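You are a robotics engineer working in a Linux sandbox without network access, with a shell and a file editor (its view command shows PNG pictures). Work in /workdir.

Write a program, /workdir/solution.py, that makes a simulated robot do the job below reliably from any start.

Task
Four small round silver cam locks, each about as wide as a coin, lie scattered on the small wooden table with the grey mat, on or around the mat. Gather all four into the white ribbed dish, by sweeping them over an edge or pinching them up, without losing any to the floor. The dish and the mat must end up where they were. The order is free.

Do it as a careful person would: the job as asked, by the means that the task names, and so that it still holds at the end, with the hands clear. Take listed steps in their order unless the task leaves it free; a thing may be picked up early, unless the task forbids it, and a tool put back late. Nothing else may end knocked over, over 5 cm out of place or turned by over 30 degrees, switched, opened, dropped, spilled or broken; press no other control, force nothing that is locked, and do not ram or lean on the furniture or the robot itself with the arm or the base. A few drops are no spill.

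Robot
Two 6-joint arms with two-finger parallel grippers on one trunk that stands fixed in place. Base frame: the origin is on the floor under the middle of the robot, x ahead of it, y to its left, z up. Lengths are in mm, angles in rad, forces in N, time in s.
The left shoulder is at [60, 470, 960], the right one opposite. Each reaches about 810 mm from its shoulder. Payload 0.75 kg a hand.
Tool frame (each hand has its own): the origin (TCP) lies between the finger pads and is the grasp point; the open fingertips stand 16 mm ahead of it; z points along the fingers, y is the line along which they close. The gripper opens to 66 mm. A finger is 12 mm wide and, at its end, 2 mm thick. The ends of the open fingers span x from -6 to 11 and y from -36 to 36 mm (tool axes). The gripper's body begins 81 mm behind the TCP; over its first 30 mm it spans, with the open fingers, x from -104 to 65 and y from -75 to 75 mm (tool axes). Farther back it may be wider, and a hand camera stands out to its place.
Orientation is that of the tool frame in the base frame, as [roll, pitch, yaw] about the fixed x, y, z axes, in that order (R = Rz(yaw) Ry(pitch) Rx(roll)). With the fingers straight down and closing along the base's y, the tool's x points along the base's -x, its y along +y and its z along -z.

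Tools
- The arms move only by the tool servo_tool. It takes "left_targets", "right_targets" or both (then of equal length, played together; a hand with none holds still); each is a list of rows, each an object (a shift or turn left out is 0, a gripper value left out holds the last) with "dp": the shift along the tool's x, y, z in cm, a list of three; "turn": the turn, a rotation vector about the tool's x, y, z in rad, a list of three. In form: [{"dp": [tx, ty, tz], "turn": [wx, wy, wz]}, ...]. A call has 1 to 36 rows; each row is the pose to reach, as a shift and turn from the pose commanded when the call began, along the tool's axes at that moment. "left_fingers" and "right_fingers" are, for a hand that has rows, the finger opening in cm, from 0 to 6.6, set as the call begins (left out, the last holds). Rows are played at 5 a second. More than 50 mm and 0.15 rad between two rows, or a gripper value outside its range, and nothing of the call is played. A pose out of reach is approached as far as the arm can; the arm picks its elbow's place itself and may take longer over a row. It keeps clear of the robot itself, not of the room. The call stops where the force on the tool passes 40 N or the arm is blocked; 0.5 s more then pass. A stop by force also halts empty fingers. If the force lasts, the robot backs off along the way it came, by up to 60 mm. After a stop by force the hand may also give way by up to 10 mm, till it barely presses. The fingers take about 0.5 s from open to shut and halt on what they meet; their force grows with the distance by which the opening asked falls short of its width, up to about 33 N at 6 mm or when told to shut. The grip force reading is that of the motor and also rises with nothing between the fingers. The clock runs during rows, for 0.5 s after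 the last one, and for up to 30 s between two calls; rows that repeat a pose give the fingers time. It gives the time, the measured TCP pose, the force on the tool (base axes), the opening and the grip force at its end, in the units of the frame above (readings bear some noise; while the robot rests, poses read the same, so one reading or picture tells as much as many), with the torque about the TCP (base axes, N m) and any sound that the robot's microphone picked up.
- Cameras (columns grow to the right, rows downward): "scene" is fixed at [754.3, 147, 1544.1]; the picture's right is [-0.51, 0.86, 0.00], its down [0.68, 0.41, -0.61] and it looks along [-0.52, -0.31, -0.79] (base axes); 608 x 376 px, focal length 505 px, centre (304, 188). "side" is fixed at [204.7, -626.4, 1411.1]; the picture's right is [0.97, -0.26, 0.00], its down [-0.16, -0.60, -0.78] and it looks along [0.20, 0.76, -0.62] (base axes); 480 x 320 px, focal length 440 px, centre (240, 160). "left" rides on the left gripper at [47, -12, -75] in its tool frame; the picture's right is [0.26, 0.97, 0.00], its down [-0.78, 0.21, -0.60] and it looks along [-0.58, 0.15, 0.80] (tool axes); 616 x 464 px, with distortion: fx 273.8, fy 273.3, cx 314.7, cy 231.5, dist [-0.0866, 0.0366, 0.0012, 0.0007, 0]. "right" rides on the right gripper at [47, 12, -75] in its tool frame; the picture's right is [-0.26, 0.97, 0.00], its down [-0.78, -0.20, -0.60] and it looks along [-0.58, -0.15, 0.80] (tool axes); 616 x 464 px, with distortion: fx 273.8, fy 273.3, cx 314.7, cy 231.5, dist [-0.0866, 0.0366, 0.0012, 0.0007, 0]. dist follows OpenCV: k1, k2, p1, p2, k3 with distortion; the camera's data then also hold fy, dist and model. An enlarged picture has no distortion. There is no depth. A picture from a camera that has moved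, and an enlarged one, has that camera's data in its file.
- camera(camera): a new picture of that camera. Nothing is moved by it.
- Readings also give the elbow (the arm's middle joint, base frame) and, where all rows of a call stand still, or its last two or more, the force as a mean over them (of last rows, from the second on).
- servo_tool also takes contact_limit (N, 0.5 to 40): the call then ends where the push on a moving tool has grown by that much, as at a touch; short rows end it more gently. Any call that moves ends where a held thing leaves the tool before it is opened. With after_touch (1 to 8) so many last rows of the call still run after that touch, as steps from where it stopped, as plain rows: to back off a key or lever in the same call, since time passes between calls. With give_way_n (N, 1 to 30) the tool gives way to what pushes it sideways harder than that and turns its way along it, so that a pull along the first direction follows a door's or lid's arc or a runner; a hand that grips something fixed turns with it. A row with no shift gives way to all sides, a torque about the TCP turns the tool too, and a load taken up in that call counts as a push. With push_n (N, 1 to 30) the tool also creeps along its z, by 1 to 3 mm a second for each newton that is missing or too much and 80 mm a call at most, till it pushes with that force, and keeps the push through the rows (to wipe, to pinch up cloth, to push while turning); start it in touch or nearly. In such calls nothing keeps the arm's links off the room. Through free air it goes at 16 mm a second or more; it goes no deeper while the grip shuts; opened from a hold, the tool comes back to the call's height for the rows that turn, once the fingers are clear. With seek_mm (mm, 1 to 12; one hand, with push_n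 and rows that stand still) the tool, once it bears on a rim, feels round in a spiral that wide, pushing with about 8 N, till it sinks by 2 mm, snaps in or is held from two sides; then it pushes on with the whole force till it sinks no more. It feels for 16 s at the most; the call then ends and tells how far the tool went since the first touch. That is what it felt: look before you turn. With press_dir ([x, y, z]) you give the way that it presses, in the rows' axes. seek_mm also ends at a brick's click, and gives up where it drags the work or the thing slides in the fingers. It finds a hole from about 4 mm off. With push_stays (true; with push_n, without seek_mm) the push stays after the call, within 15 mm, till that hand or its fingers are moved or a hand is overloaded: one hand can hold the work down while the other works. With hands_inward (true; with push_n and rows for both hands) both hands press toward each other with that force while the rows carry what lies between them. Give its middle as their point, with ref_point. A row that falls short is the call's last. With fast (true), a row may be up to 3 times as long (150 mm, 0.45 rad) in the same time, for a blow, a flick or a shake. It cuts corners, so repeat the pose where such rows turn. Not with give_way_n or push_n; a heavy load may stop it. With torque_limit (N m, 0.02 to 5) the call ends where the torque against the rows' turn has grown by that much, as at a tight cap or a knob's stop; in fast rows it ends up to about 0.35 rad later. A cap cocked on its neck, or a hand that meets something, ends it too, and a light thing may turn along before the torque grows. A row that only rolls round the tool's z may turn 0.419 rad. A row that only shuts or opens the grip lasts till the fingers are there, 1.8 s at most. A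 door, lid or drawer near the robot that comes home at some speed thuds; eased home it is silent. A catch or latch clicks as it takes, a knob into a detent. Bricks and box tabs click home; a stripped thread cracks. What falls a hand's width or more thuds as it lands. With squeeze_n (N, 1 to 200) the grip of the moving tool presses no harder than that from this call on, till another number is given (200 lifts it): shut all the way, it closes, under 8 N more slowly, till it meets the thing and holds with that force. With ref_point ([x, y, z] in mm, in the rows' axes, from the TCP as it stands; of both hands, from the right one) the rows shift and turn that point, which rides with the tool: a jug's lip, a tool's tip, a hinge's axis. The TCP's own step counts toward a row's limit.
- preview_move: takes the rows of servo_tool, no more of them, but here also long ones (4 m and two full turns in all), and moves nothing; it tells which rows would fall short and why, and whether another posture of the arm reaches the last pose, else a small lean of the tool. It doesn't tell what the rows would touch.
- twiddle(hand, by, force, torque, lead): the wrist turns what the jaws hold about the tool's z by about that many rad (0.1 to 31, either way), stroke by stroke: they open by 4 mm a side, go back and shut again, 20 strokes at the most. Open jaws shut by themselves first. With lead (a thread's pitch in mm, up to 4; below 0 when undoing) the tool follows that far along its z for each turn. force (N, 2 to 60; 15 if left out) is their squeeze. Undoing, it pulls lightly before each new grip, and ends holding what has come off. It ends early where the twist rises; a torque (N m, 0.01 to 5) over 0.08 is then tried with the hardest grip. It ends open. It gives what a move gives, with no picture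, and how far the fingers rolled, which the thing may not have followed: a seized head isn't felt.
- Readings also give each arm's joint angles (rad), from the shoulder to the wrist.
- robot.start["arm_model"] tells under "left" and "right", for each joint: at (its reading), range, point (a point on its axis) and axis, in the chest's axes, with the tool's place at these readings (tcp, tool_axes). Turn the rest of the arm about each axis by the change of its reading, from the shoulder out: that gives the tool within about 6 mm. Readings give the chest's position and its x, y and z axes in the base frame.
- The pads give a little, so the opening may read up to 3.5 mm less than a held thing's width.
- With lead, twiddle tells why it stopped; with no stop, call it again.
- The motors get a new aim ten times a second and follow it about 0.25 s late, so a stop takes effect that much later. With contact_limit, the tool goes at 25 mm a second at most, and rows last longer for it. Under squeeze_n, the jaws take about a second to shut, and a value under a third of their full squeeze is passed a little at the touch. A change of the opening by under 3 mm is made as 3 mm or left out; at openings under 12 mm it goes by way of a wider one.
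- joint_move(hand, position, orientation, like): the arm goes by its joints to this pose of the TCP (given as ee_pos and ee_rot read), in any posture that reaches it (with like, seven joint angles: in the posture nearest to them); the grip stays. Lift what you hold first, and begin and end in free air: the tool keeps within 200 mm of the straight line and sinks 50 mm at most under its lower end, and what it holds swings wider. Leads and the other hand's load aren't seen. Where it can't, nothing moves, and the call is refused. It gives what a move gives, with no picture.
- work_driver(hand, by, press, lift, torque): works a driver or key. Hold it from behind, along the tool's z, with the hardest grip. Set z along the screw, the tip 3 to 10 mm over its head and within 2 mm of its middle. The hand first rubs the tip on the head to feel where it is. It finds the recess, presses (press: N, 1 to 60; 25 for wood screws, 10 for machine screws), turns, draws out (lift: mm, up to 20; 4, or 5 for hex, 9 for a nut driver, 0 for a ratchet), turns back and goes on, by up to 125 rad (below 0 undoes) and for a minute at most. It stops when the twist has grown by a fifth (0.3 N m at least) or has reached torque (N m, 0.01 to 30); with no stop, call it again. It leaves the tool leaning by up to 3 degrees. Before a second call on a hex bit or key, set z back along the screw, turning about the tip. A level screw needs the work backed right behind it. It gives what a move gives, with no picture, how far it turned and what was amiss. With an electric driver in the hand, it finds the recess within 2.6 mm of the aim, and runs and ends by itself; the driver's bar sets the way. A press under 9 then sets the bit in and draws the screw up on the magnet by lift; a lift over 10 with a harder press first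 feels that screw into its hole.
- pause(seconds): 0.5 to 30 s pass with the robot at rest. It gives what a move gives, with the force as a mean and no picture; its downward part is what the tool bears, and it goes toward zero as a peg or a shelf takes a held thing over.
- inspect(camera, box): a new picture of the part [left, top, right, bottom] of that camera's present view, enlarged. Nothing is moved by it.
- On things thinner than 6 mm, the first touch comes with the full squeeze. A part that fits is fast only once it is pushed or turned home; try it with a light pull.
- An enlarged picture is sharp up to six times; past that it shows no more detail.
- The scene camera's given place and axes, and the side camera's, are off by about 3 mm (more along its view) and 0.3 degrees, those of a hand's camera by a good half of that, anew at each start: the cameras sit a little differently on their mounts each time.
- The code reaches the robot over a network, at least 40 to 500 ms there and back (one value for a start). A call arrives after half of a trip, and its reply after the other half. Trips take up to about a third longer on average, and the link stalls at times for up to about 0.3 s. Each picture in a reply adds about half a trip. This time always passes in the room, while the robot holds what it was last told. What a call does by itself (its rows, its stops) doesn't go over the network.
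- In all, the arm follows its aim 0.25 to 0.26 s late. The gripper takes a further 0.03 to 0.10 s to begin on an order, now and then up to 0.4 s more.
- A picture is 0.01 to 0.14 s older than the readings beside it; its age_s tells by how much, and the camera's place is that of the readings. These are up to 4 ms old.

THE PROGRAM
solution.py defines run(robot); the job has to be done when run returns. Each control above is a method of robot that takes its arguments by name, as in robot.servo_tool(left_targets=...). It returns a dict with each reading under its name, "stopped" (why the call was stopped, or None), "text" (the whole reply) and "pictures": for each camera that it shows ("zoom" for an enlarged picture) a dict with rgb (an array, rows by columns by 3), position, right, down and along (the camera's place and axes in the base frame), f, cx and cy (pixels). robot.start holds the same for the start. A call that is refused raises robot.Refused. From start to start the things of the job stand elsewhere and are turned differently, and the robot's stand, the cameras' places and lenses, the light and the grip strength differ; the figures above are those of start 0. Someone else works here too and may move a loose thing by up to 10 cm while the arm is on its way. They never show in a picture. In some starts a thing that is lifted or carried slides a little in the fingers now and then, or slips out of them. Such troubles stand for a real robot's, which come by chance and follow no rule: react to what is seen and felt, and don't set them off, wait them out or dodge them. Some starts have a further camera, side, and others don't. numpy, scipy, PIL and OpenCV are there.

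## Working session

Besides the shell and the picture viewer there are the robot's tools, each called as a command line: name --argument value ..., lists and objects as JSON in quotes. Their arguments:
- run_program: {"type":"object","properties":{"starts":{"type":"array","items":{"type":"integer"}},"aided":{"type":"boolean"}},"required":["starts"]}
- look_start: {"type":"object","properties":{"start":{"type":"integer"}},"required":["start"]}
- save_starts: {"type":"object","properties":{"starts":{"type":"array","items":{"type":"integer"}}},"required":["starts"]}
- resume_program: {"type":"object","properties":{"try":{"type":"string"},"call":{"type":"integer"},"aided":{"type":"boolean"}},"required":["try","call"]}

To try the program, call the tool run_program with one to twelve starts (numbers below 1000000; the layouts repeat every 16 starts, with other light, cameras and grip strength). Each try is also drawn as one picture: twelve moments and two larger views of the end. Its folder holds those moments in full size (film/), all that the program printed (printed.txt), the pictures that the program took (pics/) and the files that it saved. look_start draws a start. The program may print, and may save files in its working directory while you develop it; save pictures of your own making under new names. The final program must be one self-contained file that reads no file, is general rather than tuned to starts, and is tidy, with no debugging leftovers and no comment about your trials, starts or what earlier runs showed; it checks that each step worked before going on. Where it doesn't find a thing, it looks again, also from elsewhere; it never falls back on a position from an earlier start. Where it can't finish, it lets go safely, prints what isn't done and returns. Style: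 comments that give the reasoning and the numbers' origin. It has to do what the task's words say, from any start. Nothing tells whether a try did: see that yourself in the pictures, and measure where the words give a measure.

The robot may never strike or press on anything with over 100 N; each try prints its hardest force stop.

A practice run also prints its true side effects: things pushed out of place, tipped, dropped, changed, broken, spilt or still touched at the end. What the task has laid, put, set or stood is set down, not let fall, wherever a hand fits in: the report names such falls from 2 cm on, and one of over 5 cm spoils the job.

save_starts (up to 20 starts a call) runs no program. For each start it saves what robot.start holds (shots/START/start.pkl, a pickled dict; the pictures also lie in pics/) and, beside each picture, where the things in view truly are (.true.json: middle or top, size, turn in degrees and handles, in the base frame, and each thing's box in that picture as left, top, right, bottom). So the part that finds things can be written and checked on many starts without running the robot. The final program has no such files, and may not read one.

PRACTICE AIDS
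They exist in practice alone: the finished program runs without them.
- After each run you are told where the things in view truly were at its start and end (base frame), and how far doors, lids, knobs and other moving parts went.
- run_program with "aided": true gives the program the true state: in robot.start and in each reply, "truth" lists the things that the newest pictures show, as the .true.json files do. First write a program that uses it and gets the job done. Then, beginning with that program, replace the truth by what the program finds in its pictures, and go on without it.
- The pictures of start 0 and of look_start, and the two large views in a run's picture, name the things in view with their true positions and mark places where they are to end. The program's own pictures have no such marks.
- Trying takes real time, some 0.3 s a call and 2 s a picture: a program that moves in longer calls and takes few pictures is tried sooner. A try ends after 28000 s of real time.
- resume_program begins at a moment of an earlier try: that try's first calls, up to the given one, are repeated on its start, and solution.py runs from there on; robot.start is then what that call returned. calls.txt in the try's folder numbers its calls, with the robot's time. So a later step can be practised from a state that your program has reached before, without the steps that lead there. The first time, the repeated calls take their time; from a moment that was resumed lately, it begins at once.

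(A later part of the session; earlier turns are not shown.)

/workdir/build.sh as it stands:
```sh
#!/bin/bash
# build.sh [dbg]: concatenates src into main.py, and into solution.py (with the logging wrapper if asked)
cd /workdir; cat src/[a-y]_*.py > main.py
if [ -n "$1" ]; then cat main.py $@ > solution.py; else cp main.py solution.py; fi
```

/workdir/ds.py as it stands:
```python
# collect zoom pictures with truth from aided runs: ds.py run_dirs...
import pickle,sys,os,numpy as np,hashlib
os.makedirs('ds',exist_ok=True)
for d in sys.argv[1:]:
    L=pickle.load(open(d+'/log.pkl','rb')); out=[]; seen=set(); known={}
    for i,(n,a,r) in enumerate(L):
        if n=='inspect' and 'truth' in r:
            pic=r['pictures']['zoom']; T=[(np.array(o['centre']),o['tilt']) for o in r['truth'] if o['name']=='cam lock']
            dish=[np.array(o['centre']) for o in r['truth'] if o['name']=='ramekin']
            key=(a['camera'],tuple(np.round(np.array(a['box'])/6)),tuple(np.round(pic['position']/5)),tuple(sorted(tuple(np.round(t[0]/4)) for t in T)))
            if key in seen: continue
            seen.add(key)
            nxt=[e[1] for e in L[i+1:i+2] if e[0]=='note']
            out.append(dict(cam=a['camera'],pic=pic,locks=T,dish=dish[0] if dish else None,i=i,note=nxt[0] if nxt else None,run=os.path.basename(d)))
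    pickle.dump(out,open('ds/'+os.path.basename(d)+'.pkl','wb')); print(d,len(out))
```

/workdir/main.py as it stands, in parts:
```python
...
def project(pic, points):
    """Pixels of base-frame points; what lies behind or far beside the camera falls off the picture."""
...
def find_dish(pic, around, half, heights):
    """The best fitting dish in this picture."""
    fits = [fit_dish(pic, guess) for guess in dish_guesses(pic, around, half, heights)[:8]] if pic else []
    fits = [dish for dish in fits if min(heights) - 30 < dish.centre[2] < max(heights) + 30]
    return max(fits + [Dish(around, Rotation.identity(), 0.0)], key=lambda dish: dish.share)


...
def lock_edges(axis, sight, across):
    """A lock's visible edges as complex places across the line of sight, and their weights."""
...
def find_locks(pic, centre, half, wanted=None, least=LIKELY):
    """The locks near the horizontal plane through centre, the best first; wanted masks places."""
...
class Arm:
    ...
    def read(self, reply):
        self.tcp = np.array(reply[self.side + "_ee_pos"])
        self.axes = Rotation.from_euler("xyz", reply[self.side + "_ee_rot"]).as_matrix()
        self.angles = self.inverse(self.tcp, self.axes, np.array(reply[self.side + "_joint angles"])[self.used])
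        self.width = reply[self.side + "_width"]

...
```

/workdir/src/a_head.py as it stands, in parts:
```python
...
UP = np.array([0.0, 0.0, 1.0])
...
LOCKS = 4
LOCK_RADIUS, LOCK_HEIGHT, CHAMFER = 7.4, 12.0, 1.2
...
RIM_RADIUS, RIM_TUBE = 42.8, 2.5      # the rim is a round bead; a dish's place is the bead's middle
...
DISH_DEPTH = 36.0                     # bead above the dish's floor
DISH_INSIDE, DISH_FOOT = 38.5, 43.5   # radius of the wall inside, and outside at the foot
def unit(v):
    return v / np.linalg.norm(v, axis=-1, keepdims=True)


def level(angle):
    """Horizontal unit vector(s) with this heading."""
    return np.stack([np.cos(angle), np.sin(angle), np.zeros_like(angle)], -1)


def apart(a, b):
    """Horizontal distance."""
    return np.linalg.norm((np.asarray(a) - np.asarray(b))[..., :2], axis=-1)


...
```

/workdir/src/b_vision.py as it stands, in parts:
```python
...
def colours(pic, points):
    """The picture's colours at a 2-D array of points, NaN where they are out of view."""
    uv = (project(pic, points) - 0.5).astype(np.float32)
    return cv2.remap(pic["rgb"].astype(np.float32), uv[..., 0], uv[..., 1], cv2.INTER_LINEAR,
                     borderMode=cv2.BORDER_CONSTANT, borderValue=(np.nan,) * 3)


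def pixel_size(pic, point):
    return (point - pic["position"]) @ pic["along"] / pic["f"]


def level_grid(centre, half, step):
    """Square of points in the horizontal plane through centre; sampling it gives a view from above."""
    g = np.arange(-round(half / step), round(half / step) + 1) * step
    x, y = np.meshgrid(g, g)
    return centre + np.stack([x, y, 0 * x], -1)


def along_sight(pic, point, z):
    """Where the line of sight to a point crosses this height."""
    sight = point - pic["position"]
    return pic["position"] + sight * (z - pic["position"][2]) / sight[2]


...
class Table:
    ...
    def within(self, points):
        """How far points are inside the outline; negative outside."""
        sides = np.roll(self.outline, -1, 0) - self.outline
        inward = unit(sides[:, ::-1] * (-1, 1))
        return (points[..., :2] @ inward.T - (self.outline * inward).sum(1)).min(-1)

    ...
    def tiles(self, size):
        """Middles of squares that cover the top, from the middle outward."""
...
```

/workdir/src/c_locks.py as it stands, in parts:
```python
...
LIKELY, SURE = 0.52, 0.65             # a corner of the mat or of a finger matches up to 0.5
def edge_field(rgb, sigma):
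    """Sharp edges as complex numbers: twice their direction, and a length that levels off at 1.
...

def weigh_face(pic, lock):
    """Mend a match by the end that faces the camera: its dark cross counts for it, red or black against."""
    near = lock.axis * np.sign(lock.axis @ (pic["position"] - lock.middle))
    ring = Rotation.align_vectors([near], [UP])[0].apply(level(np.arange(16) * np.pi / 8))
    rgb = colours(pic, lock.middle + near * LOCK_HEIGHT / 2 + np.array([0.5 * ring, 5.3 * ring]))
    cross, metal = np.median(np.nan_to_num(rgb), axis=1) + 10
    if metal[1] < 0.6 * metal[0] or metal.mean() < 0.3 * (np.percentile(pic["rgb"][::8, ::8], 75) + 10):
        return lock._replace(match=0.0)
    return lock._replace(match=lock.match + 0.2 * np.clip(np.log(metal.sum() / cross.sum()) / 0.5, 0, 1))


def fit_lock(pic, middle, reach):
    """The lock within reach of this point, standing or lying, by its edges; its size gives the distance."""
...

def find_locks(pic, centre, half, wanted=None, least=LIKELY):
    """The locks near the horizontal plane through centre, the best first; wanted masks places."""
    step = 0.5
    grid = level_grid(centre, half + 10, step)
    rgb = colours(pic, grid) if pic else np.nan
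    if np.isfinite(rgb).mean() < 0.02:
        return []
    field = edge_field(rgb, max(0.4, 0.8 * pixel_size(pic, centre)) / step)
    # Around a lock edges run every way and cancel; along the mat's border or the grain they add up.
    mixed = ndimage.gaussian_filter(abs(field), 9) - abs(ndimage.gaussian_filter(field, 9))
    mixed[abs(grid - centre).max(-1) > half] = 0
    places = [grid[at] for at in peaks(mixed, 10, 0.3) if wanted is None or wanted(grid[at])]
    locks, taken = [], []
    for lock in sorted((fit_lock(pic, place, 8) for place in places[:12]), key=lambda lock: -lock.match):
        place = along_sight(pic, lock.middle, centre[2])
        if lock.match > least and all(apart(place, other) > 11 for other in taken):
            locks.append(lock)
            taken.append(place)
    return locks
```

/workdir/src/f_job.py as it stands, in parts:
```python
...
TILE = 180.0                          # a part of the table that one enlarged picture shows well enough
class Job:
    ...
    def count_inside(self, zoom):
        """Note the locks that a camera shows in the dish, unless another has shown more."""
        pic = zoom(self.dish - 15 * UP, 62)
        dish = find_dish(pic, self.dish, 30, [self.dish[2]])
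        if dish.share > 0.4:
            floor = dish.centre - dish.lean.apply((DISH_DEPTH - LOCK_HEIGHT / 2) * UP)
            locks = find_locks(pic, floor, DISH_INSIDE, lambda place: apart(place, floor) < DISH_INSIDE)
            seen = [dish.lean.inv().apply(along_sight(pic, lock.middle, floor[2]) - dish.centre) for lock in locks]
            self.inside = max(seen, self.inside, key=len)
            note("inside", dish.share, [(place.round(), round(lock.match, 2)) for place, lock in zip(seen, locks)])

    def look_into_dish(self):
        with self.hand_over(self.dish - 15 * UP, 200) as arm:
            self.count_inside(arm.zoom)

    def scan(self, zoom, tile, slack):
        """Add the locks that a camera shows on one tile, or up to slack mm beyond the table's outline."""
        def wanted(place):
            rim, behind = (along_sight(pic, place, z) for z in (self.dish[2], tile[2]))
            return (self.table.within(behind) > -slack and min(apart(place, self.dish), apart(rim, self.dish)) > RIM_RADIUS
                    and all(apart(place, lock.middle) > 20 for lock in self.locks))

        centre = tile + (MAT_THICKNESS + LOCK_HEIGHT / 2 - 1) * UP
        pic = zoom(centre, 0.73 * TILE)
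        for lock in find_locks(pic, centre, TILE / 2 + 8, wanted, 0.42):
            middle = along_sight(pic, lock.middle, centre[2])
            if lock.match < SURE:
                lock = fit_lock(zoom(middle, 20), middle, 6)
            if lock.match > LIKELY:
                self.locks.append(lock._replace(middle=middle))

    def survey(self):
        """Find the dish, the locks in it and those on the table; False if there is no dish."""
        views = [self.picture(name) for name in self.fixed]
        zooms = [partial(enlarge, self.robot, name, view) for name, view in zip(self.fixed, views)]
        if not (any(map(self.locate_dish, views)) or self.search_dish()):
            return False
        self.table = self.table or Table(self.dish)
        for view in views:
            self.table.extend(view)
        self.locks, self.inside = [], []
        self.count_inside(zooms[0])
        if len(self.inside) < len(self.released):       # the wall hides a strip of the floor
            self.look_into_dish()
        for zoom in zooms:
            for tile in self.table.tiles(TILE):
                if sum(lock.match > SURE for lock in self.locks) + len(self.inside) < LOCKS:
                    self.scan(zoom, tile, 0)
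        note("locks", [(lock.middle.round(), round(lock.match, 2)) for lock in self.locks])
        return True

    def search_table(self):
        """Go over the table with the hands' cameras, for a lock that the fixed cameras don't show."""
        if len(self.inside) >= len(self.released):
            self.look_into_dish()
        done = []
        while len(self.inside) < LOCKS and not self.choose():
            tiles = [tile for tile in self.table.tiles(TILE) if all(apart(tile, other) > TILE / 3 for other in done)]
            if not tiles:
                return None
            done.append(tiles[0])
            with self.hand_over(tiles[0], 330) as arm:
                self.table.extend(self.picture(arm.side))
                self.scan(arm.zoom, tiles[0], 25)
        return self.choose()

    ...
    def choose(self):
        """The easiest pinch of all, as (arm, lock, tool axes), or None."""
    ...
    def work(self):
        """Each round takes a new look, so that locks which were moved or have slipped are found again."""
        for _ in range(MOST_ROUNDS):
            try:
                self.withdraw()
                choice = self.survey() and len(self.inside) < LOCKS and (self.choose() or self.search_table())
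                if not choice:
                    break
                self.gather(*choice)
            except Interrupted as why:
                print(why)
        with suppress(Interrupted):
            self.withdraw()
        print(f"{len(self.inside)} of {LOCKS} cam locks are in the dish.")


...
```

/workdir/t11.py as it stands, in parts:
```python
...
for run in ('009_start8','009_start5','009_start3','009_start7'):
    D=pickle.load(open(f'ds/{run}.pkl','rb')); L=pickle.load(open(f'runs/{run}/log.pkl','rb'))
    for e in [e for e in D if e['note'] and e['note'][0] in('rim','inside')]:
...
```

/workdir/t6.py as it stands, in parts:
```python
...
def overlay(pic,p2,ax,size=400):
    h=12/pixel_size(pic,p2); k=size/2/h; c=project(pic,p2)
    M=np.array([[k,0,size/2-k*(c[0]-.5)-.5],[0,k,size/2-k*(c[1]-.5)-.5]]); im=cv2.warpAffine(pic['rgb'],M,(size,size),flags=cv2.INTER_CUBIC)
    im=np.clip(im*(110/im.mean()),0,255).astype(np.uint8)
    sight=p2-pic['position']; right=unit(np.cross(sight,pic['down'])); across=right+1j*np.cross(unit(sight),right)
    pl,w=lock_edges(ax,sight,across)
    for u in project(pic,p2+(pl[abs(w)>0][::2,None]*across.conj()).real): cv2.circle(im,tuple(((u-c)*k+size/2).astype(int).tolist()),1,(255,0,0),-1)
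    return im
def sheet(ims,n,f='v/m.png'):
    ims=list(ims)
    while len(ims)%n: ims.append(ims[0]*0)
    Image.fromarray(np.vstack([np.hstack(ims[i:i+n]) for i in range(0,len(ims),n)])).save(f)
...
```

```bash
cd /workdir && cut -c1-200 runs/010_start8/printed.txt | head -125; python ds.py runs/010_start3 runs/010_start8; cat > t14.py <<'E'
from t6 import *
ims=[]
for run in sys.argv[1:]:
    D=pickle.load(open(f'ds/{run}.pkl','rb'))
    for e in [e for e in D if e['note'] and e['note'][0]=='inside'][-3:]:
        pic=e['pic']; im=np.zeros((464,616,3),np.uint8); im[:pic['rgb'].shape[0],:pic['rgb'].shape[1]]=pic['rgb']
        dish=find_dish(pic,e['dish']+[0,0,21],30,[824]); floor = dish.centre - dish.lean.apply((DISH_DEPTH - LOCK_HEIGHT / 2) * UP)
        for l in find_locks(pic, floor, DISH_INSIDE, lambda place: apart(place, floor) < DISH_INSIDE,0.3):
            sight=l.middle-pic['position']; right=unit(np.cross(sight,pic['down'])); across=right+1j*np.cross(unit(sight),right); pl,w=lock_edges(l.axis,sight,across)
            for u in project(pic,l.middle+(pl[abs(w)>0][::3,None]*across.conj()).real): cv2.circle(im,tuple(u.astype(int).tolist()),1,(255,0,0),-1)
            cv2.putText(im,'%.2f'%l.match,tuple((project(pic,l.middle)+(20,-20)).astype(int).tolist()),0,.6,(255,255,0),2)
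        ims.append(cv2.resize(im,None,fx=.75,fy=.75,interpolation=cv2.INTER_AREA))
sheet(ims,3)
E
python t14.py 010_start8 010_start3
```

```text
[1] t3.2 l to [ 250.  235. 1050.] miss rtz [-2.5 -1.4 12. ] rot 2.4 q4 1.91 F [14.  1.  8.] w 66.0 lead [ -4 -13   5   6  -5  -8]
[3] t7.2 r to [ 250. -235. 1050.] miss rtz [-2.8  0.8 12.7] rot 2.9 q4 1.91 F [13.  1.  6.] w 66.0 lead [-2 -6  1 -1  2 -3]
   # dish 0.96 [569.1 -10.4 827.4]
   # inside 0.93 []
   # locks [(([548., 110., 796.]), (0.91)), (([598., 169., 796.]), (0.8)), (([508., 169., 796.]), (0.78)), (([639., 110., 796.]), (0.89))]
   # chosen left [638.6 109.8 796.4] 40.00
[10] t16.4 l to [610. 128. 876.] miss rtz [ 0.1  0.9 -0.7] rot 0.2 q4 1.24 F [-21.  -1.   3.] w 32.0 lead [ -1  -7 -11  -8 -12   9]
      truth [(510.0, 165.0, 794.0, 0), (550.0, 105.0, 794.0, 0), (600.0, 165.0, 794.0, 0), (640.0, 105.0, 794.0, 0)]
   # lock 0.87 [645.1 108.9 797.2] [ 6.5 -0.9  0.8] [-0.   0.1  1. ]
[12] t19.1 l to [638. 113. 836.] miss rtz [-0.9 -0.2 -2. ] rot 0.3 q4 1.05 F [-26.   1.   3.] w 32.0 lead [ -2  -8 -14  -1   2   4]
   # lock 0.96 [645.3 110.8 797.4] [0.1 1.9 0.2] [0.  0.1 1. ]
[14] t21.3 l to [638. 115. 823.] miss rtz [-0.3 -1.6 -0. ] rot 0.1 q4 1.06 F [ 6. -0.  5.] w 32.0 lead [ -5  -6   1  12 -10 -15]
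[15] t23.2 l to [638. 115. 810.] miss rtz [-0.4 -0.4  0.5] rot 0.1 q4 1.06 F [-4. -1.  6.] w 32.0 lead [ -4  -5   0   8 -11 -11]
   # lock 0.92 [645.9 112.6 797.5] [0.6 1.8 0.1] [0.  0.1 1. ]
   # miss [ 0.  -2.3  0.4]
[18] t30.4 l to [574. -16. 863.] miss rtz [-1.2  1.  -2.1] rot 0.3 q4 0.92 F [-26.  -0.   4.] w 13.6 lead [  4  -5 -24  -4  10   2]
      truth [(510.0, 165.0, 794.0, 0), (550.0, 105.0, 794.0, 0), (575.0, -26.0, 845.0, 6), (600.0, 165.0, 794.0, 0)]
   # rim 0.69 [576.2  -8.5 829.2] 27.71 [-3.3  1.7  0. ] 45.00
[20] t32.3 l to [582. -14. 851.] miss rtz [-0.8 -0.2 -1.1] rot 0.4 q4 0.87 F [-31.  -1.   2.] w 13.6 lead [ -4  -6 -19  13   3 -17]
[21] t33.9 l to [582. -14. 842.] miss rtz [-0.5  0.2 -1. ] rot 0.1 q4 0.89 F [ 6. -0.  5.] w 13.6 lead [ -3  -5  -4   8  -4 -11]
[22] t35.6 l to [582. -14. 830.] miss rtz [ 0.8  1.2 -1.2] rot 0.1 q4 0.87 F [-28.  -2.   5.] w 13.6 lead [ -1 -11  -9  -7  -9   8]
   # release [ 13.4 -11.7 -13.2] 15.95
[24] t40.0 l to [584. -13. 878.] miss rtz [-0.3  0.  -1.7] rot 0.7 q4 0.84 F [ 4.  1. -9.] w 19.6 lead [ -1 -53 -16   0   2   0]
[25] t45.0 l to [ 250.  235. 1050.] miss rtz [-2.1  1.6  8.2] rot 1.3 q4 1.91 F [15.  2.  4.] w 19.6 lead [  7 -27   2  -1   3   9]
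   # dish 0.96 [569.  -10.5 827.4]
   # inside 0.93 [(([ 20.,   6., -30.]), (0.99))]
   # locks [(([548., 110., 796.]), (0.85)), (([598., 169., 796.]), (0.78)), (([510., 169., 796.]), (0.89))]
   # chosen left [548.3 109.7 796.4] 34.00
[32] t52.5 l to [525. 127. 876.] miss rtz [1.4 1.8 2. ] rot 0.4 q4 1.54 F [-18.  -1.   2.] w 31.6 lead [  0  -4 -16  -9  -4  13]
      truth [(510.0, 165.0, 794.0, 0), (550.0, 105.0, 794.0, 0), (590.0, -9.0, 794.0, 0), (600.0, 165.0, 794.0, 0)]
   # lock 0.93 [554.5 107.4 796.5] [ 6.2 -2.3  0.2] [0.  0.1 1. ]
[34] t55.1 l to [549. 111. 836.] miss rtz [0.8 0.4 0.5] rot 0.4 q4 1.42 F [-18.  -0.   4.] w 31.6 lead [ -1  -4 -19  -5   3   5]
   # lock 0.95 [554.9 109.5 796.4] [ 0.4  2.1 -0.1] [0.  0.1 1. ]
[36] t57.1 l to [550. 113. 822.] miss rtz [-1.  -1.7 -1.7] rot 0.6 q4 1.42 F [-3. -1.  5.] w 31.6 lead [-2 -7  0 -1 -8  0]
[37] t58.9 l to [550. 113. 809.] miss rtz [ 0.  -0.1  1.2] rot 0.2 q4 1.43 F [-1. -0.  7.] w 31.6 lead [  0  -4   0 -18  -9  20]
   # lock 0.98 [555.6 111.8 797. ] [0.7 2.3 0.6] [0.  0.1 1. ]
   # miss [ 0.8 -2.3  0.6]
[40] t65.9 l to [575. -17. 864.] miss rtz [-1.1 -0.1 -1.4] rot 0.6 q4 0.89 F [-29.  -1.   1.] w 13.6 lead [  2  -6 -19   3   1  -7]
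      truth [(510.0, 165.0, 794.0, 0), (575.0, -26.0, 847.0, 11), (590.0, -9.0, 794.0, 0), (600.0, 165.0, 794.0, 0)]
   # rim 0.72 [575.9  -8.7 828.8] 27.77 [-3.3  1.5  0. ] 45.00
[42] t67.8 l to [582. -15. 852.] miss rtz [-0.1 -0.5 -0.5] rot 0.3 q4 0.86 F [-28.  -1.   3.] w 13.6 lead [ -2  -6 -19  -4  -4   3]
[43] t69.5 l to [582. -15. 841.] miss rtz [-0.2 -0.3 -2.1] rot 0.6 q4 0.86 F [ 2. -2.  6.] w 13.6 lead [ -1 -11   5 -12 -11  10]
[44] t71.3 l to [582. -15. 829.] miss rtz [0.2 1.  1.1] rot 0.2 q4 0.87 F [ 5. -0.  5.] w 13.6 lead [-1 -8  3 -4 -8  4]
   # release [ 12.9 -11.4 -10.8] 17.73
[46] t75.5 l to [582. -14. 878.] miss rtz [-0.3  1.8 -4.1] rot 0.5 q4 0.85 F [ 4.  1. -9.] w 19.6 lead [ -1 -56 -20   9   6  -7]
[47] t80.5 l to [ 250.  235. 1050.] miss rtz [-2.2  0.5  6.6] rot 1.3 q4 1.91 F [14.  2.  4.] w 19.6 lead [  5 -28   3  -2   2   4]
   # dish 0.96 [569.  -10.5 827.6]
   # inside 0.93 [(([ 20.,   6., -30.]), (0.95)), (([ 17.,  -9., -30.]), (0.8))]
   # locks [(([509., 169., 796.]), (0.79)), (([598., 169., 796.]), (0.78))]
   # chosen left [598.2 169.  796.4] 34.00
[53] t87.7 l to [573. 183. 876.] miss rtz [1.8 0.2 4.2] rot 0.7 q4 1.49 F [-18.  -1.   2.] w 31.6 lead [ -3  -5 -16   5  -6   0]
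      truth [(510.0, 165.0, 794.0, 0), (587.0, -24.0, 794.0, 0), (590.0, -9.0, 794.0, 0), (600.0, 165.0, 794.0, 0)]
   # lock 0.86 [604.1 168.  796.4] [ 5.9 -1.1  0.1] [0.  0.1 1. ]
[55] t90.3 l to [598. 171. 836.] miss rtz [0.9 0.2 2. ] rot 0.4 q4 1.36 F [-19.  -1.   4.] w 31.6 lead [ -2  -5 -15  -2  -6   7]
   # lock 0.94 [604.9 170.2 796. ] [ 0.8  2.2 -0.5] [0.  0.1 1. ]
[57] t92.5 l to [599. 173. 822.] miss rtz [-0.9  0.3 -1.3] rot 0.3 q4 1.38 F [-1. -2.  5.] w 31.6 lead [-3 -5 -5  2  2 -5]
[58] t94.3 l to [599. 173. 809.] miss rtz [0.5 0.7 1.7] rot 0.2 q4 1.37 F [-20.   1.   6.] w 31.6 lead [ -2  -4 -11   4  -9  -5]
   # lock 0.91 [605.1 172.2 796.9] [0.2 1.9 0.9] [0.  0.1 1. ]
   # miss [ 1.3 -1.1  0.8]
[61] t102.6 l to [570. -23. 864.] miss rtz [-1.3  0.8 -1.6] rot 0.3 q4 0.86 F [-30.  -3.   2.] w 13.6 lead [  4  -3 -23   0   4   5]
      truth [(510.0, 165.0, 794.0, 0), (565.0, -33.0, 843.0, 12), (587.0, -24.0, 794.0, 0), (590.0, -9.0, 794.0, 0)]
   # rim 0.69 [577.5  -8.8 831.9] 30.14 [-3.3  1.5  0. ] 45.00
[63] t104.5 l to [578. -22. 852.] miss rtz [-0.4  0.4 -1.1] rot 0.2 q4 0.80 F [-29.  -4.   4.] w 13.6 lead [ -1  -6 -19  -2   0   3]
[64] t106.1 l to [578. -22. 845.] miss rtz [-0.6  0.2 -2.1] rot 0.4 q4 0.80 F [6. 2. 5.] w 13.6 lead [ 3 -9  2  6 -7 -7]
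[65] t107.9 l to [578. -22. 833.] miss rtz [-1.1 -0.2 -4.2] rot 0.6 q4 0.81 F [7. 1. 4.] w 13.6 lead [  3 -13   3   8 -10 -11]
   # release [  3.  -19.3 -15.2] 13.01
[67] t112.2 l to [577. -21. 878.] miss rtz [ 0.2 -1.1 -4. ] rot 0.5 q4 0.77 F [-1. -0. -9.] w 19.6 lead [  1 -61  -8  10  -5 -10]
[68] t117.2 l to [ 250.  235. 1050.] miss rtz [-0.3  0.1  7.1] rot 1.9 q4 1.91 F [15.  1.  4.] w 19.6 lead [  6 -27   0  -3  11  11]
   # dish 0.96 [569.  -10.5 827.4]
   # inside 0.93 [(([ 20.,   6., -30.]), (0.94)), (([ 17.,  -9., -30.]), (0.8))]
[73] t124.8 r to [518. -37. 919.] miss rtz [-0.9  0.9 -0.5] rot 0.1 q4 1.04 F [-25.   1.  -2.] w 66.0 lead [ -5  -2 -21   6   7  -8]
      truth [(510.0, 165.0, 794.0, 0), (574.0, -43.0, 794.0, 0), (587.0, -24.0, 794.0, 0), (590.0, -9.0, 794.0, 0)]
   # inside 0.94 [(([  1., -29., -29.]), (0.92)), (([ 15., -11., -30.]), (0.9))]
[75] t131.5 r to [ 250. -235. 1050.] miss rtz [-2.9  0.7  5.5] rot 1.1 q4 1.92 F [14.  0.  4.] w 66.0 lead [  3 -27  -1   0   4   6]
   # locks [(([507., 170., 796.]), (0.83))]
   # chosen left [507.5 170.2 796.4] 28.00
[92] t142.7 l to [488. 183. 876.] miss rtz [1.1 0.4 3.8] rot 0.2 q4 1.74 F [-15.  -1.   2.] w 31.6 lead [ -1  -3 -11  -2 -15   3]
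   # lock 0.91 [513.9 165.9 795.1] [ 6.4 -4.3 -1.3] [0.  0.1 1. ]
[94] t145.3 l to [510. 168. 834.] miss rtz [0.7 0.3 1. ] rot 0.2 q4 1.66 F [-16.  -0.   4.] w 31.6 lead [  0  -4 -12  -8 -13   9]
   # lock 0.89 [515.7 168.1 794.5] [ 1.9  2.2 -0.5] [0. 0. 1.]
[96] t147.3 l to [512. 171. 821.] miss rtz [2.1 0.2 1.5] rot 0.7 q4 1.66 F [ 3. -1.  6.] w 31.6 lead [ -1  -6   6  -6 -12   6]
[97] t148.7 l to [512. 171. 821.] miss rtz [ 0.3 -0.2 -0.8] rot 0.3 q4 1.67 F [ 4. -0.  5.] w 31.6 lead [-2 -6  2  4 -5 -1]
[98] t150.7 l to [512. 171. 808.] miss rtz [ 1.4 -0.3  2.4] rot 0.8 q4 1.67 F [ 2. -2.  8.] w 31.6 lead [-1 -1  0  0 -4 -3]
   # lock 0.95 [515.6 171.  795.8] [-0.1  2.9  1.3] [0.  0.1 1. ]
   # miss [ 3.1 -2.7  1.1]
[100] t152.7 l to [512. 174. 822.] miss rtz [-0.6 -0.9  0.7] rot 0.4 q4 1.67 F [15. -1. -8.] w 31.6 lead [ -3 -47   0   8   0 -11]
[101] t154.7 l to [512. 174. 809.] miss rtz [ 0.9 -0.5  1.4] rot 0.7 q4 1.68 F [ 4. -1.  6.] w 31.6 lead [ -2  -2  -2   2  -4 -10]
   # lock 0.94 [516.  170.8 796. ] [ 0.4 -0.2  0.2] [0. 0. 1.]
   # miss [ 0.5 -0.6  1.2]
[104] t163.3 l to [564.  -6. 864.] miss rtz [-1.1  0.4 -3. ] rot 0.5 q4 0.92 F [-31.  -0.   1.] w 13.6 lead [  2  -7 -18   6   2  -9]
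      truth [(564.0, -13.0, 845.0, 12), (574.0, -43.0, 794.0, 0), (587.0, -24.0, 794.0, 0), (590.0, -9.0, 794.0, 0)]
   # rim 0.62 [575.6  -9.2 828.4] 31.23 [-3.3  1.7  0. ] 40.00
[106] t165.2 l to [571.  -4. 851.] miss rtz [ 0.6 -0.6 -0.2] rot 0.3 q4 0.89 F [-28.  -0.   3.] w 13.6 lead [ -3  -6 -19   5  -4  -7]
[107] t166.8 l to [571.  -4. 845.] miss rtz [-0.1 -0.3 -0.6] rot 0.2 q4 0.89 F [ 6. -1.  5.] w 13.6 lead [-2 -6 -2  1 -2 -1]
[108] t168.6 l to [571.  -4. 833.] miss rtz [-1.6  0.8 -4. ] rot 0.5 q4 0.90 F [-20.  -1.   2.] w 13.6 lead [-2 -9 -4  5 -7 -3]
   # release [ -0.7   1.7 -12.6] 16.14
[110] t172.9 l to [570.  -3. 878.] miss rtz [-0.8 -0.3 -4.9] rot 0.4 q4 0.86 F [ -1.   0. -10.] w 19.6 lead [ -1 -54 -21   0   5   5]
[111] t177.7 l to [ 250.  235. 1050.] miss rtz [-1.5  0.2  6.3] rot 1.5 q4 1.91 F [15.  1.  5.] w 19.6 lead [  7 -26  -3  -3   7   9]
   # dish 0.96 [569.  -10.5 827.4]
   # inside 0.94 [(([  4.,  -0., -30.]), (0.92)), (([ 20.,   6., -30.]), (0.88)), (([ 17., -10., -30.]), (0.62))]
[116] t185.4 r to [518. -37. 919.] miss rtz [-1.   1.  -0.8] rot 0.4 q4 1.03 F [-25.  -0.  -2.] w 66.0 lead [ -3  -6 -13   1  -2  -5]
      truth [(574.0, -43.0, 794.0, 0), (574.0, -15.0, 794.0, 0), (587.0, -25.0, 794.0, 0), (590.0, -9.0, 794.0, 0)]
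   # inside 0.95 [(([  1., -29., -29.]), (0.91)), (([  3.,  -1., -30.]), (0.89)), (([ 15., -11., -30.]), (0.81))]
[118] t192.1 r to [ 250. -235. 1050.] miss rtz [-3.5  1.   6.2] rot 0.9 q4 1.91 F [14. -2.  5.] w 66.0 lead [  2 -27   1   1  -1   3]
   # locks []
[133] t204.8 l to [ 466.  101. 1025.] miss rtz [ 0.1 -0.3  2.5] rot 0.4 q4 1.10 F [-23.  -0.  -8.] w 65.6 lead [ -3  -2 -18   4   4  -4]
[138] t212.4 l to [ 250.  235. 1050.] miss rtz [-1.2 -1.2  7.5] rot 1.4 q4 1.91 F [13.  0.  4.] w 65.6 lead [  1 -28   4   1   0   5]
[140] t219.2 l to [ 587.  128. 1001.] miss rtz [ 0.4 -0.8  1.1] rot 0.2 q4 1.01 F [-26.  -1.  -6.] w 65.6 lead [ -4  -7 -13   5  -1  -5]
[144] t226.8 l to [ 250.  235. 1050.] miss rtz [-1.6 -1.5  7.9] rot 1.5 q4 1.91 F [14.  1.  3.] w 65.6 lead [  0 -25   2   2   2   0]
[146] t233.8 r to [ 479. -126. 1030.] miss rtz [-1.   0.6  0.1] rot 0.3 q4 0.96 F [-25.   1.  -8.] w 66.0 lead [ -4  -1 -20   5   5   0]
[150] t241.0 r to [ 250. -235. 1050.] miss rtz [-2.9 -0.3  6.4] rot 1.2 q4 1.91 F [14. -1.  3.] w 66.0 lead [  4 -26   0   4   3   8]
[152] t247.6 l to [ 485.  242. 1031.] miss rtz [ 1.1 -1.4  2.9] rot 0.6 q4 1.25 F [-20.  -1.  -9.] w 65.6 lead [ -4  -4 -12   0   3  -8]
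[157] t254.7 l to [ 250.  235. 1050.] miss rtz [-1.6 -1.5  7.3] rot 1.5 q4 1.91 F [11. -1.  2.] w 65.6 lead [ -1 -26   1  -1   2   5]
[159] t261.3 r to [ 595. -161. 1007.] miss rtz [-1.3 -0.1 -1.2] rot 0.1 q4 1.00 F [-25.   1.  -7.] w 66.0 lead [ -2   0 -27   3  11  -4]
[162] t268.0 r to [ 250. -235. 1050.] miss rtz [-3.1 -0.1  6.9] rot 1.0 q4 1.91 F [13. -1.  5.] w 66.0 lead [  4 -28   4   2  -3   7]
[164] t274.2 l to [ 615.  264. 1017.] miss rtz [ 0.  -0.9  1.1] rot 0.2 q4 0.97 F [-20.  -1.  -6.] w 65.6 lead [ -3  -5 -15   2   0  -5]
[168] t280.4 l to [ 250.  235. 1050.] miss rtz [-1.1 -1.2  7.6] rot 1.6 q4 1.91 F [13.  1.  4.] w 65.6 lead [  3 -27   2  -2   3  10]
3 of 4 cam locks are in the dish.
LEADS left [[-3, -48, -18, 1, -4, -7], [3, -6, -1, 5, 2, 1]]
LEADS right [[-2, -50, -14, -4, -8, -4], [2, -5, 3, 4, 4, 4]]
runs/010_start3 33
runs/010_start8 70
```

View /workdir/v/m.png

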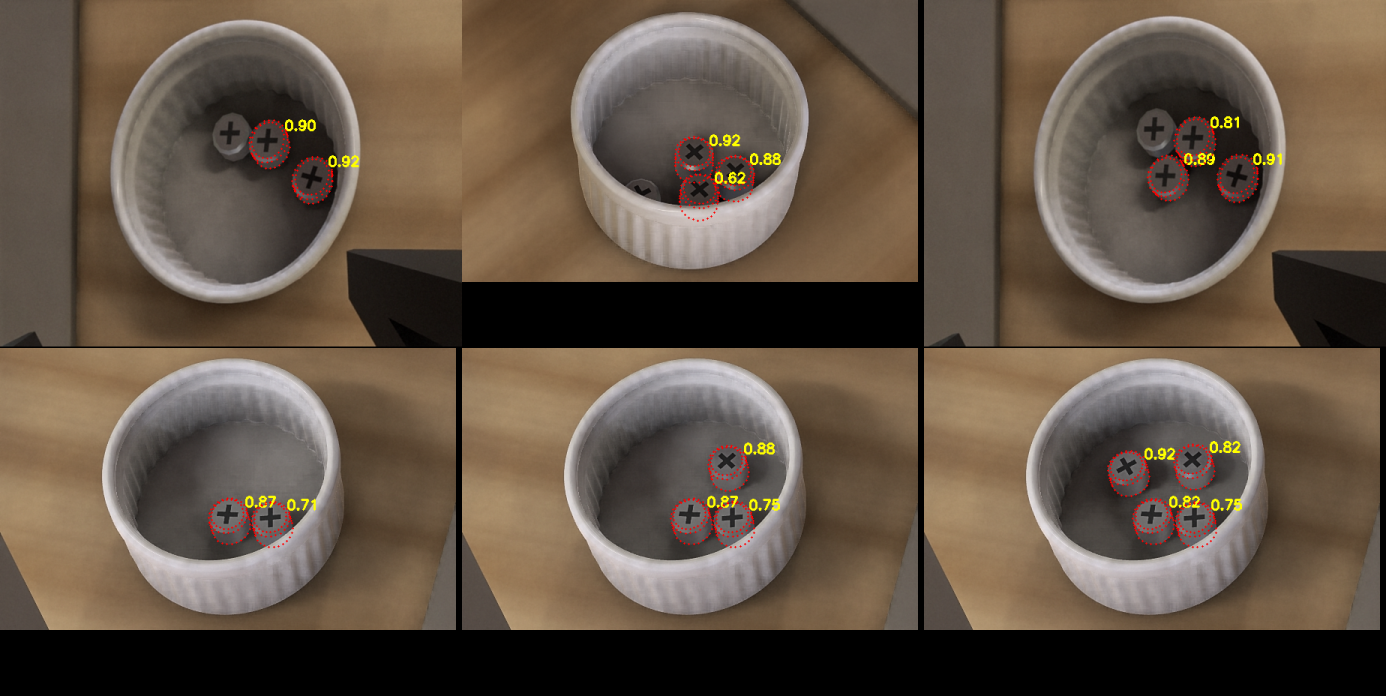

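```bash
cd /workdir && python - <<'E'
p='src/c_locks.py'; s=open(p).read()
i=s.index("def find_locks")
s=s[:i]+'''def find_locks(pic, centre, half, wanted=None, least=LIKELY):
    """The locks near the horizontal plane through centre; wanted masks the places to try."""
    step = 0.5
    grid = level_grid(centre, half + 10, step)
    rgb = colours(pic, grid) if pic else np.nan
    if np.isfinite(rgb).mean() < 0.02:
        return []
    field = edge_field(rgb, max(0.4, 0.8 * pixel_size(pic, centre)) / step)
    # Around a lock edges run every way and cancel; along the mat's border or the grain they add up.
    mixed = ndimage.gaussian_filter(abs(field), 9) - abs(ndimage.gaussian_filter(field, 9))
    mixed *= (abs(grid - centre).max(-1) <= half) & (wanted(grid) if wanted else True)
    fits = []
    while mixed.max() > 0.33 and len(fits) < 16:
        tried = grid[np.unravel_index(mixed.argmax(), mixed.shape)]
        lock = fit_lock(pic, tried, 8)
        place = along_sight(pic, lock.middle, centre[2])
        mixed *= (apart(grid, tried) > 9) & ((apart(grid, place) > 12) | (lock.match < LIKELY))
        fits.append((lock, place))
    return [lock for lock, place in fits if lock.match > least
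            and not any(rival.match > lock.match and apart(place, at) < 11 for rival, at in fits)]
'''
open(p,'w').write(s)
p='src/b_vision.py'; s=open(p).read()
s=s.replace('''def along_sight(pic, point, z):
    """Where the line of sight to a point crosses this height."""
    sight = point - pic["position"]
    return pic["position"] + sight * (z - pic["position"][2]) / sight[2]
''','''def along_sight(pic, points, z):
    """Where the lines of sight to points cross this height."""
    sight = points - pic["position"]
    return pic["position"] + sight * (z - pic["position"][2]) / sight[..., 2:]
''')
open(p,'w').write(s)
p='src/f_job.py'; s=open(p).read()
s=s.replace('''        """Note the locks that a camera shows in the dish, unless another has shown more."""''','''        """Add the locks that a camera shows in the dish."""''')
s=s.replace("lambda place: apart(place, floor) < DISH_INSIDE)","lambda places: apart(places, floor) < DISH_INSIDE - 3)")
s=s.replace('''            self.inside = max(seen, self.inside, key=len)
''','''            self.inside += [place for place in seen if all(apart(place, other) > 10 for other in self.inside)]
''')
i=s.index("        def wanted(place):"); j=s.index("        centre = tile +")
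s=s[:i]+'''        def wanted(places):
            rim, behind = (along_sight(pic, places, z) for z in (self.dish[2], tile[2]))
            free = [apart(places, self.dish) > RIM_RADIUS + 5, apart(rim, self.dish) > RIM_RADIUS + 2]
            free += [apart(places, lock.middle) > 22 for lock in self.locks]
            return np.all(free, 0) & (self.table.within(behind) > 3 - slack)

'''+s[j:]
s=s.replace('''            for tile in self.table.tiles(TILE):
                if sum(lock.match > SURE for lock in self.locks) + len(self.inside) < LOCKS:
                    self.scan(zoom, tile, 0)
''','''            for tile in self.table.tiles(TILE):
                found = sum(lock.match > SURE for lock in self.locks)
                if found + len(self.inside) < LOCKS or (not found and zoom is zooms[0]):    # the table must show clear
                    self.scan(zoom, tile, 0)
''')
s=s.replace("choice = self.survey() and len(self.inside) < LOCKS and (self.choose() or self.search_table())","choice = self.survey() and (self.choose() or self.search_table())")
s=s.replace('''        if len(self.inside) >= len(self.released):
            self.look_into_dish()
''','''        if len(self.released) <= len(self.inside) < LOCKS:
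            self.look_into_dish()
''')
open(p,'w').write(s)
E
./build.sh dbg.py; time python t14.py 010_start8 009_start5 009_start8
```

```text
real	0m7.661s
user	0m7.604s
sys	0m0.256s
```

View /workdir/v/m.png

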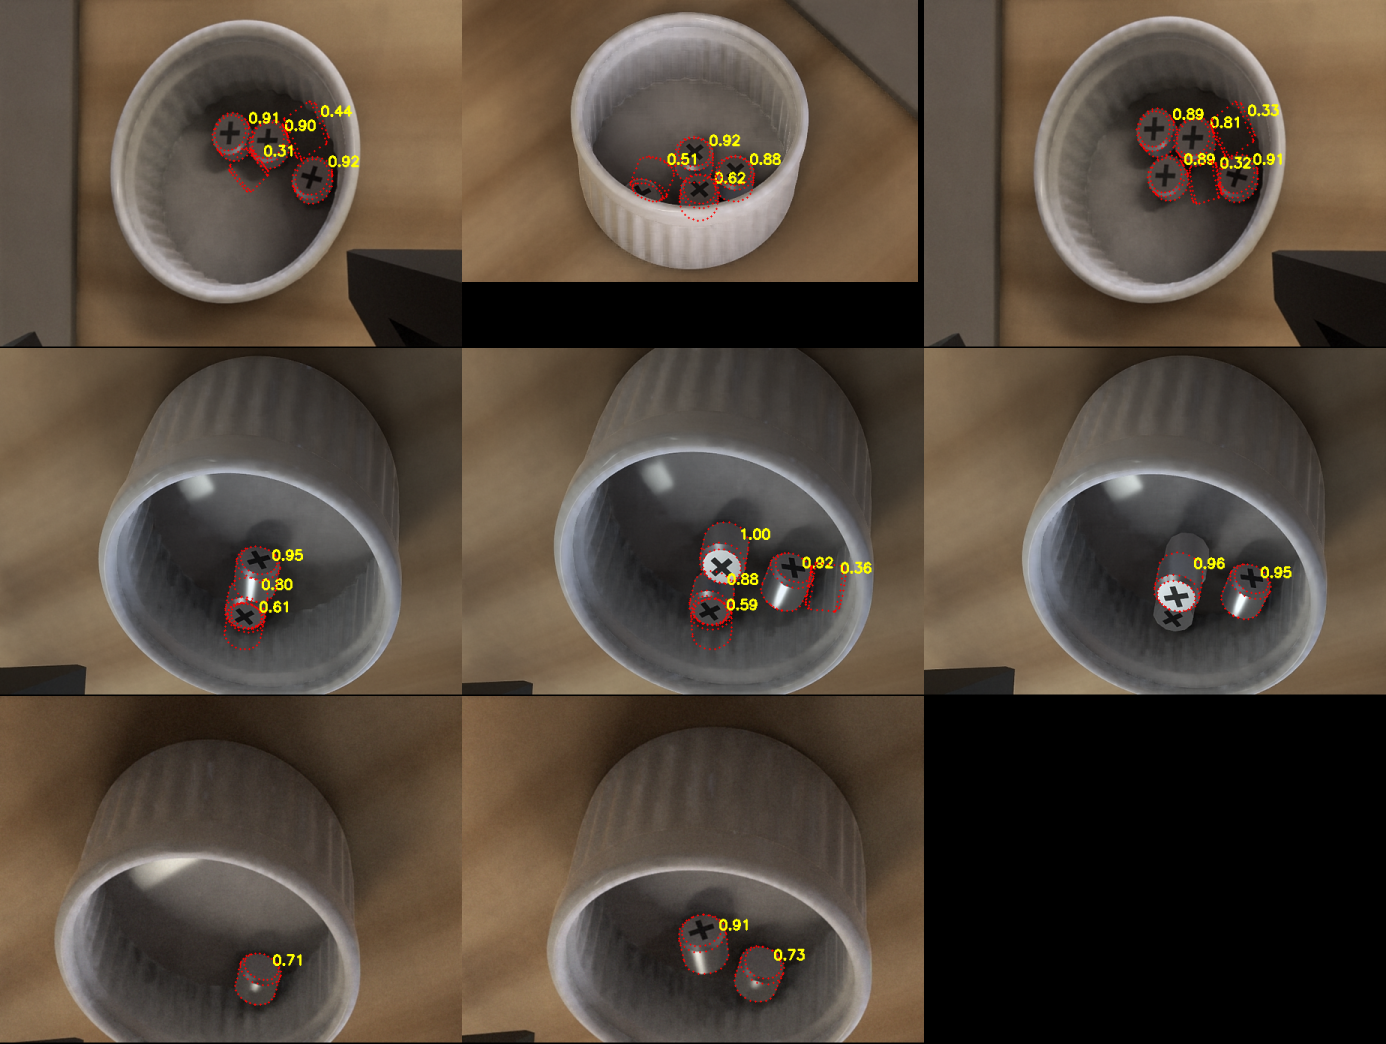

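```bash
cd /workdir && python - <<'E'
p='src/c_locks.py'; s=open(p).read()
s=s.replace('''    near = lock.axis * np.sign(lock.axis @ (pic["position"] - lock.middle))
    ring = Rotation.align_vectors([near], [UP])[0].apply(level(np.arange(16) * np.pi / 8))
    rgb = colours(pic, lock.middle + near * LOCK_HEIGHT / 2 + np.array([0.5 * ring, 5.3 * ring]))
''','''    ring = Rotation.align_vectors([lock.axis], [UP])[0].apply(level(np.arange(16) * np.pi / 8))
    rgb = colours(pic, near_end(pic, lock) + np.array([0.5 * ring, 5.3 * ring]))
''')
s=s.replace('''def weigh_face(pic, lock):
    """Mend a match by the end that faces the camera: its dark cross counts for it, red or black against."""
''','''def near_end(pic, lock):
    """The middle of the lock's end that faces the camera."""
    return lock.middle + LOCK_HEIGHT / 2 * lock.axis * np.sign(lock.axis @ (pic["position"] - lock.middle))


def weigh_face(pic, lock):
    """Mend a match by that end's looks: a dark cross counts for it, red paint or a black finger against."""
''')
s=s.replace('''        place = along_sight(pic, lock.middle, centre[2])
        mixed *= (apart(grid, tried) > 9) & ((apart(grid, place) > 12) | (lock.match < LIKELY))
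        fits.append((lock, place))
    return [lock for lock, place in fits if lock.match > least
            and not any(rival.match > lock.match and apart(place, at) < 11 for rival, at in fits)]
''','''        places = along_sight(pic, np.array([lock.middle, near_end(pic, lock)]), centre[2])
        mixed *= (apart(grid, tried) > 9) & ((apart(grid, places[0]) > 12) | (lock.match < LIKELY))
        fits.append((lock, places))
    return [lock for lock, places in fits if lock.match > least         # fits that share a middle or an end are one lock
            and not any(rival.match > lock.match and apart(places, at).min() < 10 for rival, at in fits)]
''')
open(p,'w').write(s)
E
./build.sh dbg.py; python t14.py 009_start5; rm runs/010*/log.pkl; cat > rs.py <<'E'
# run summary: rs.py dirs
import sys,re,ast,numpy as np
for d in sys.argv[1:]:
    T=open(d+'/printed.txt').read().split('\n'); print('==',d)
    last=None
    for l in T:
        if l.startswith('      truth'): continue
        if l.startswith('[') or l.startswith('LEADS') or not l: continue
        if l.startswith('   # '):
            w=l.split()
            if w[1]=='chosen': print('   ',l[5:].strip()[:60],end='')
            elif w[1]=='miss': print(' m',l[10:].strip(),end='')
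            elif w[1]=='rim': print(' rim',w[2],'tilt',w[-1],end='')
            elif w[1]=='release': print(' drop',w[-1])
            elif w[1]=='lock' and float(w[2])<0.7: print(' weak',w[2],end='')
            continue
        print('  !',l[:200])
E
```

```text
(no output)
```

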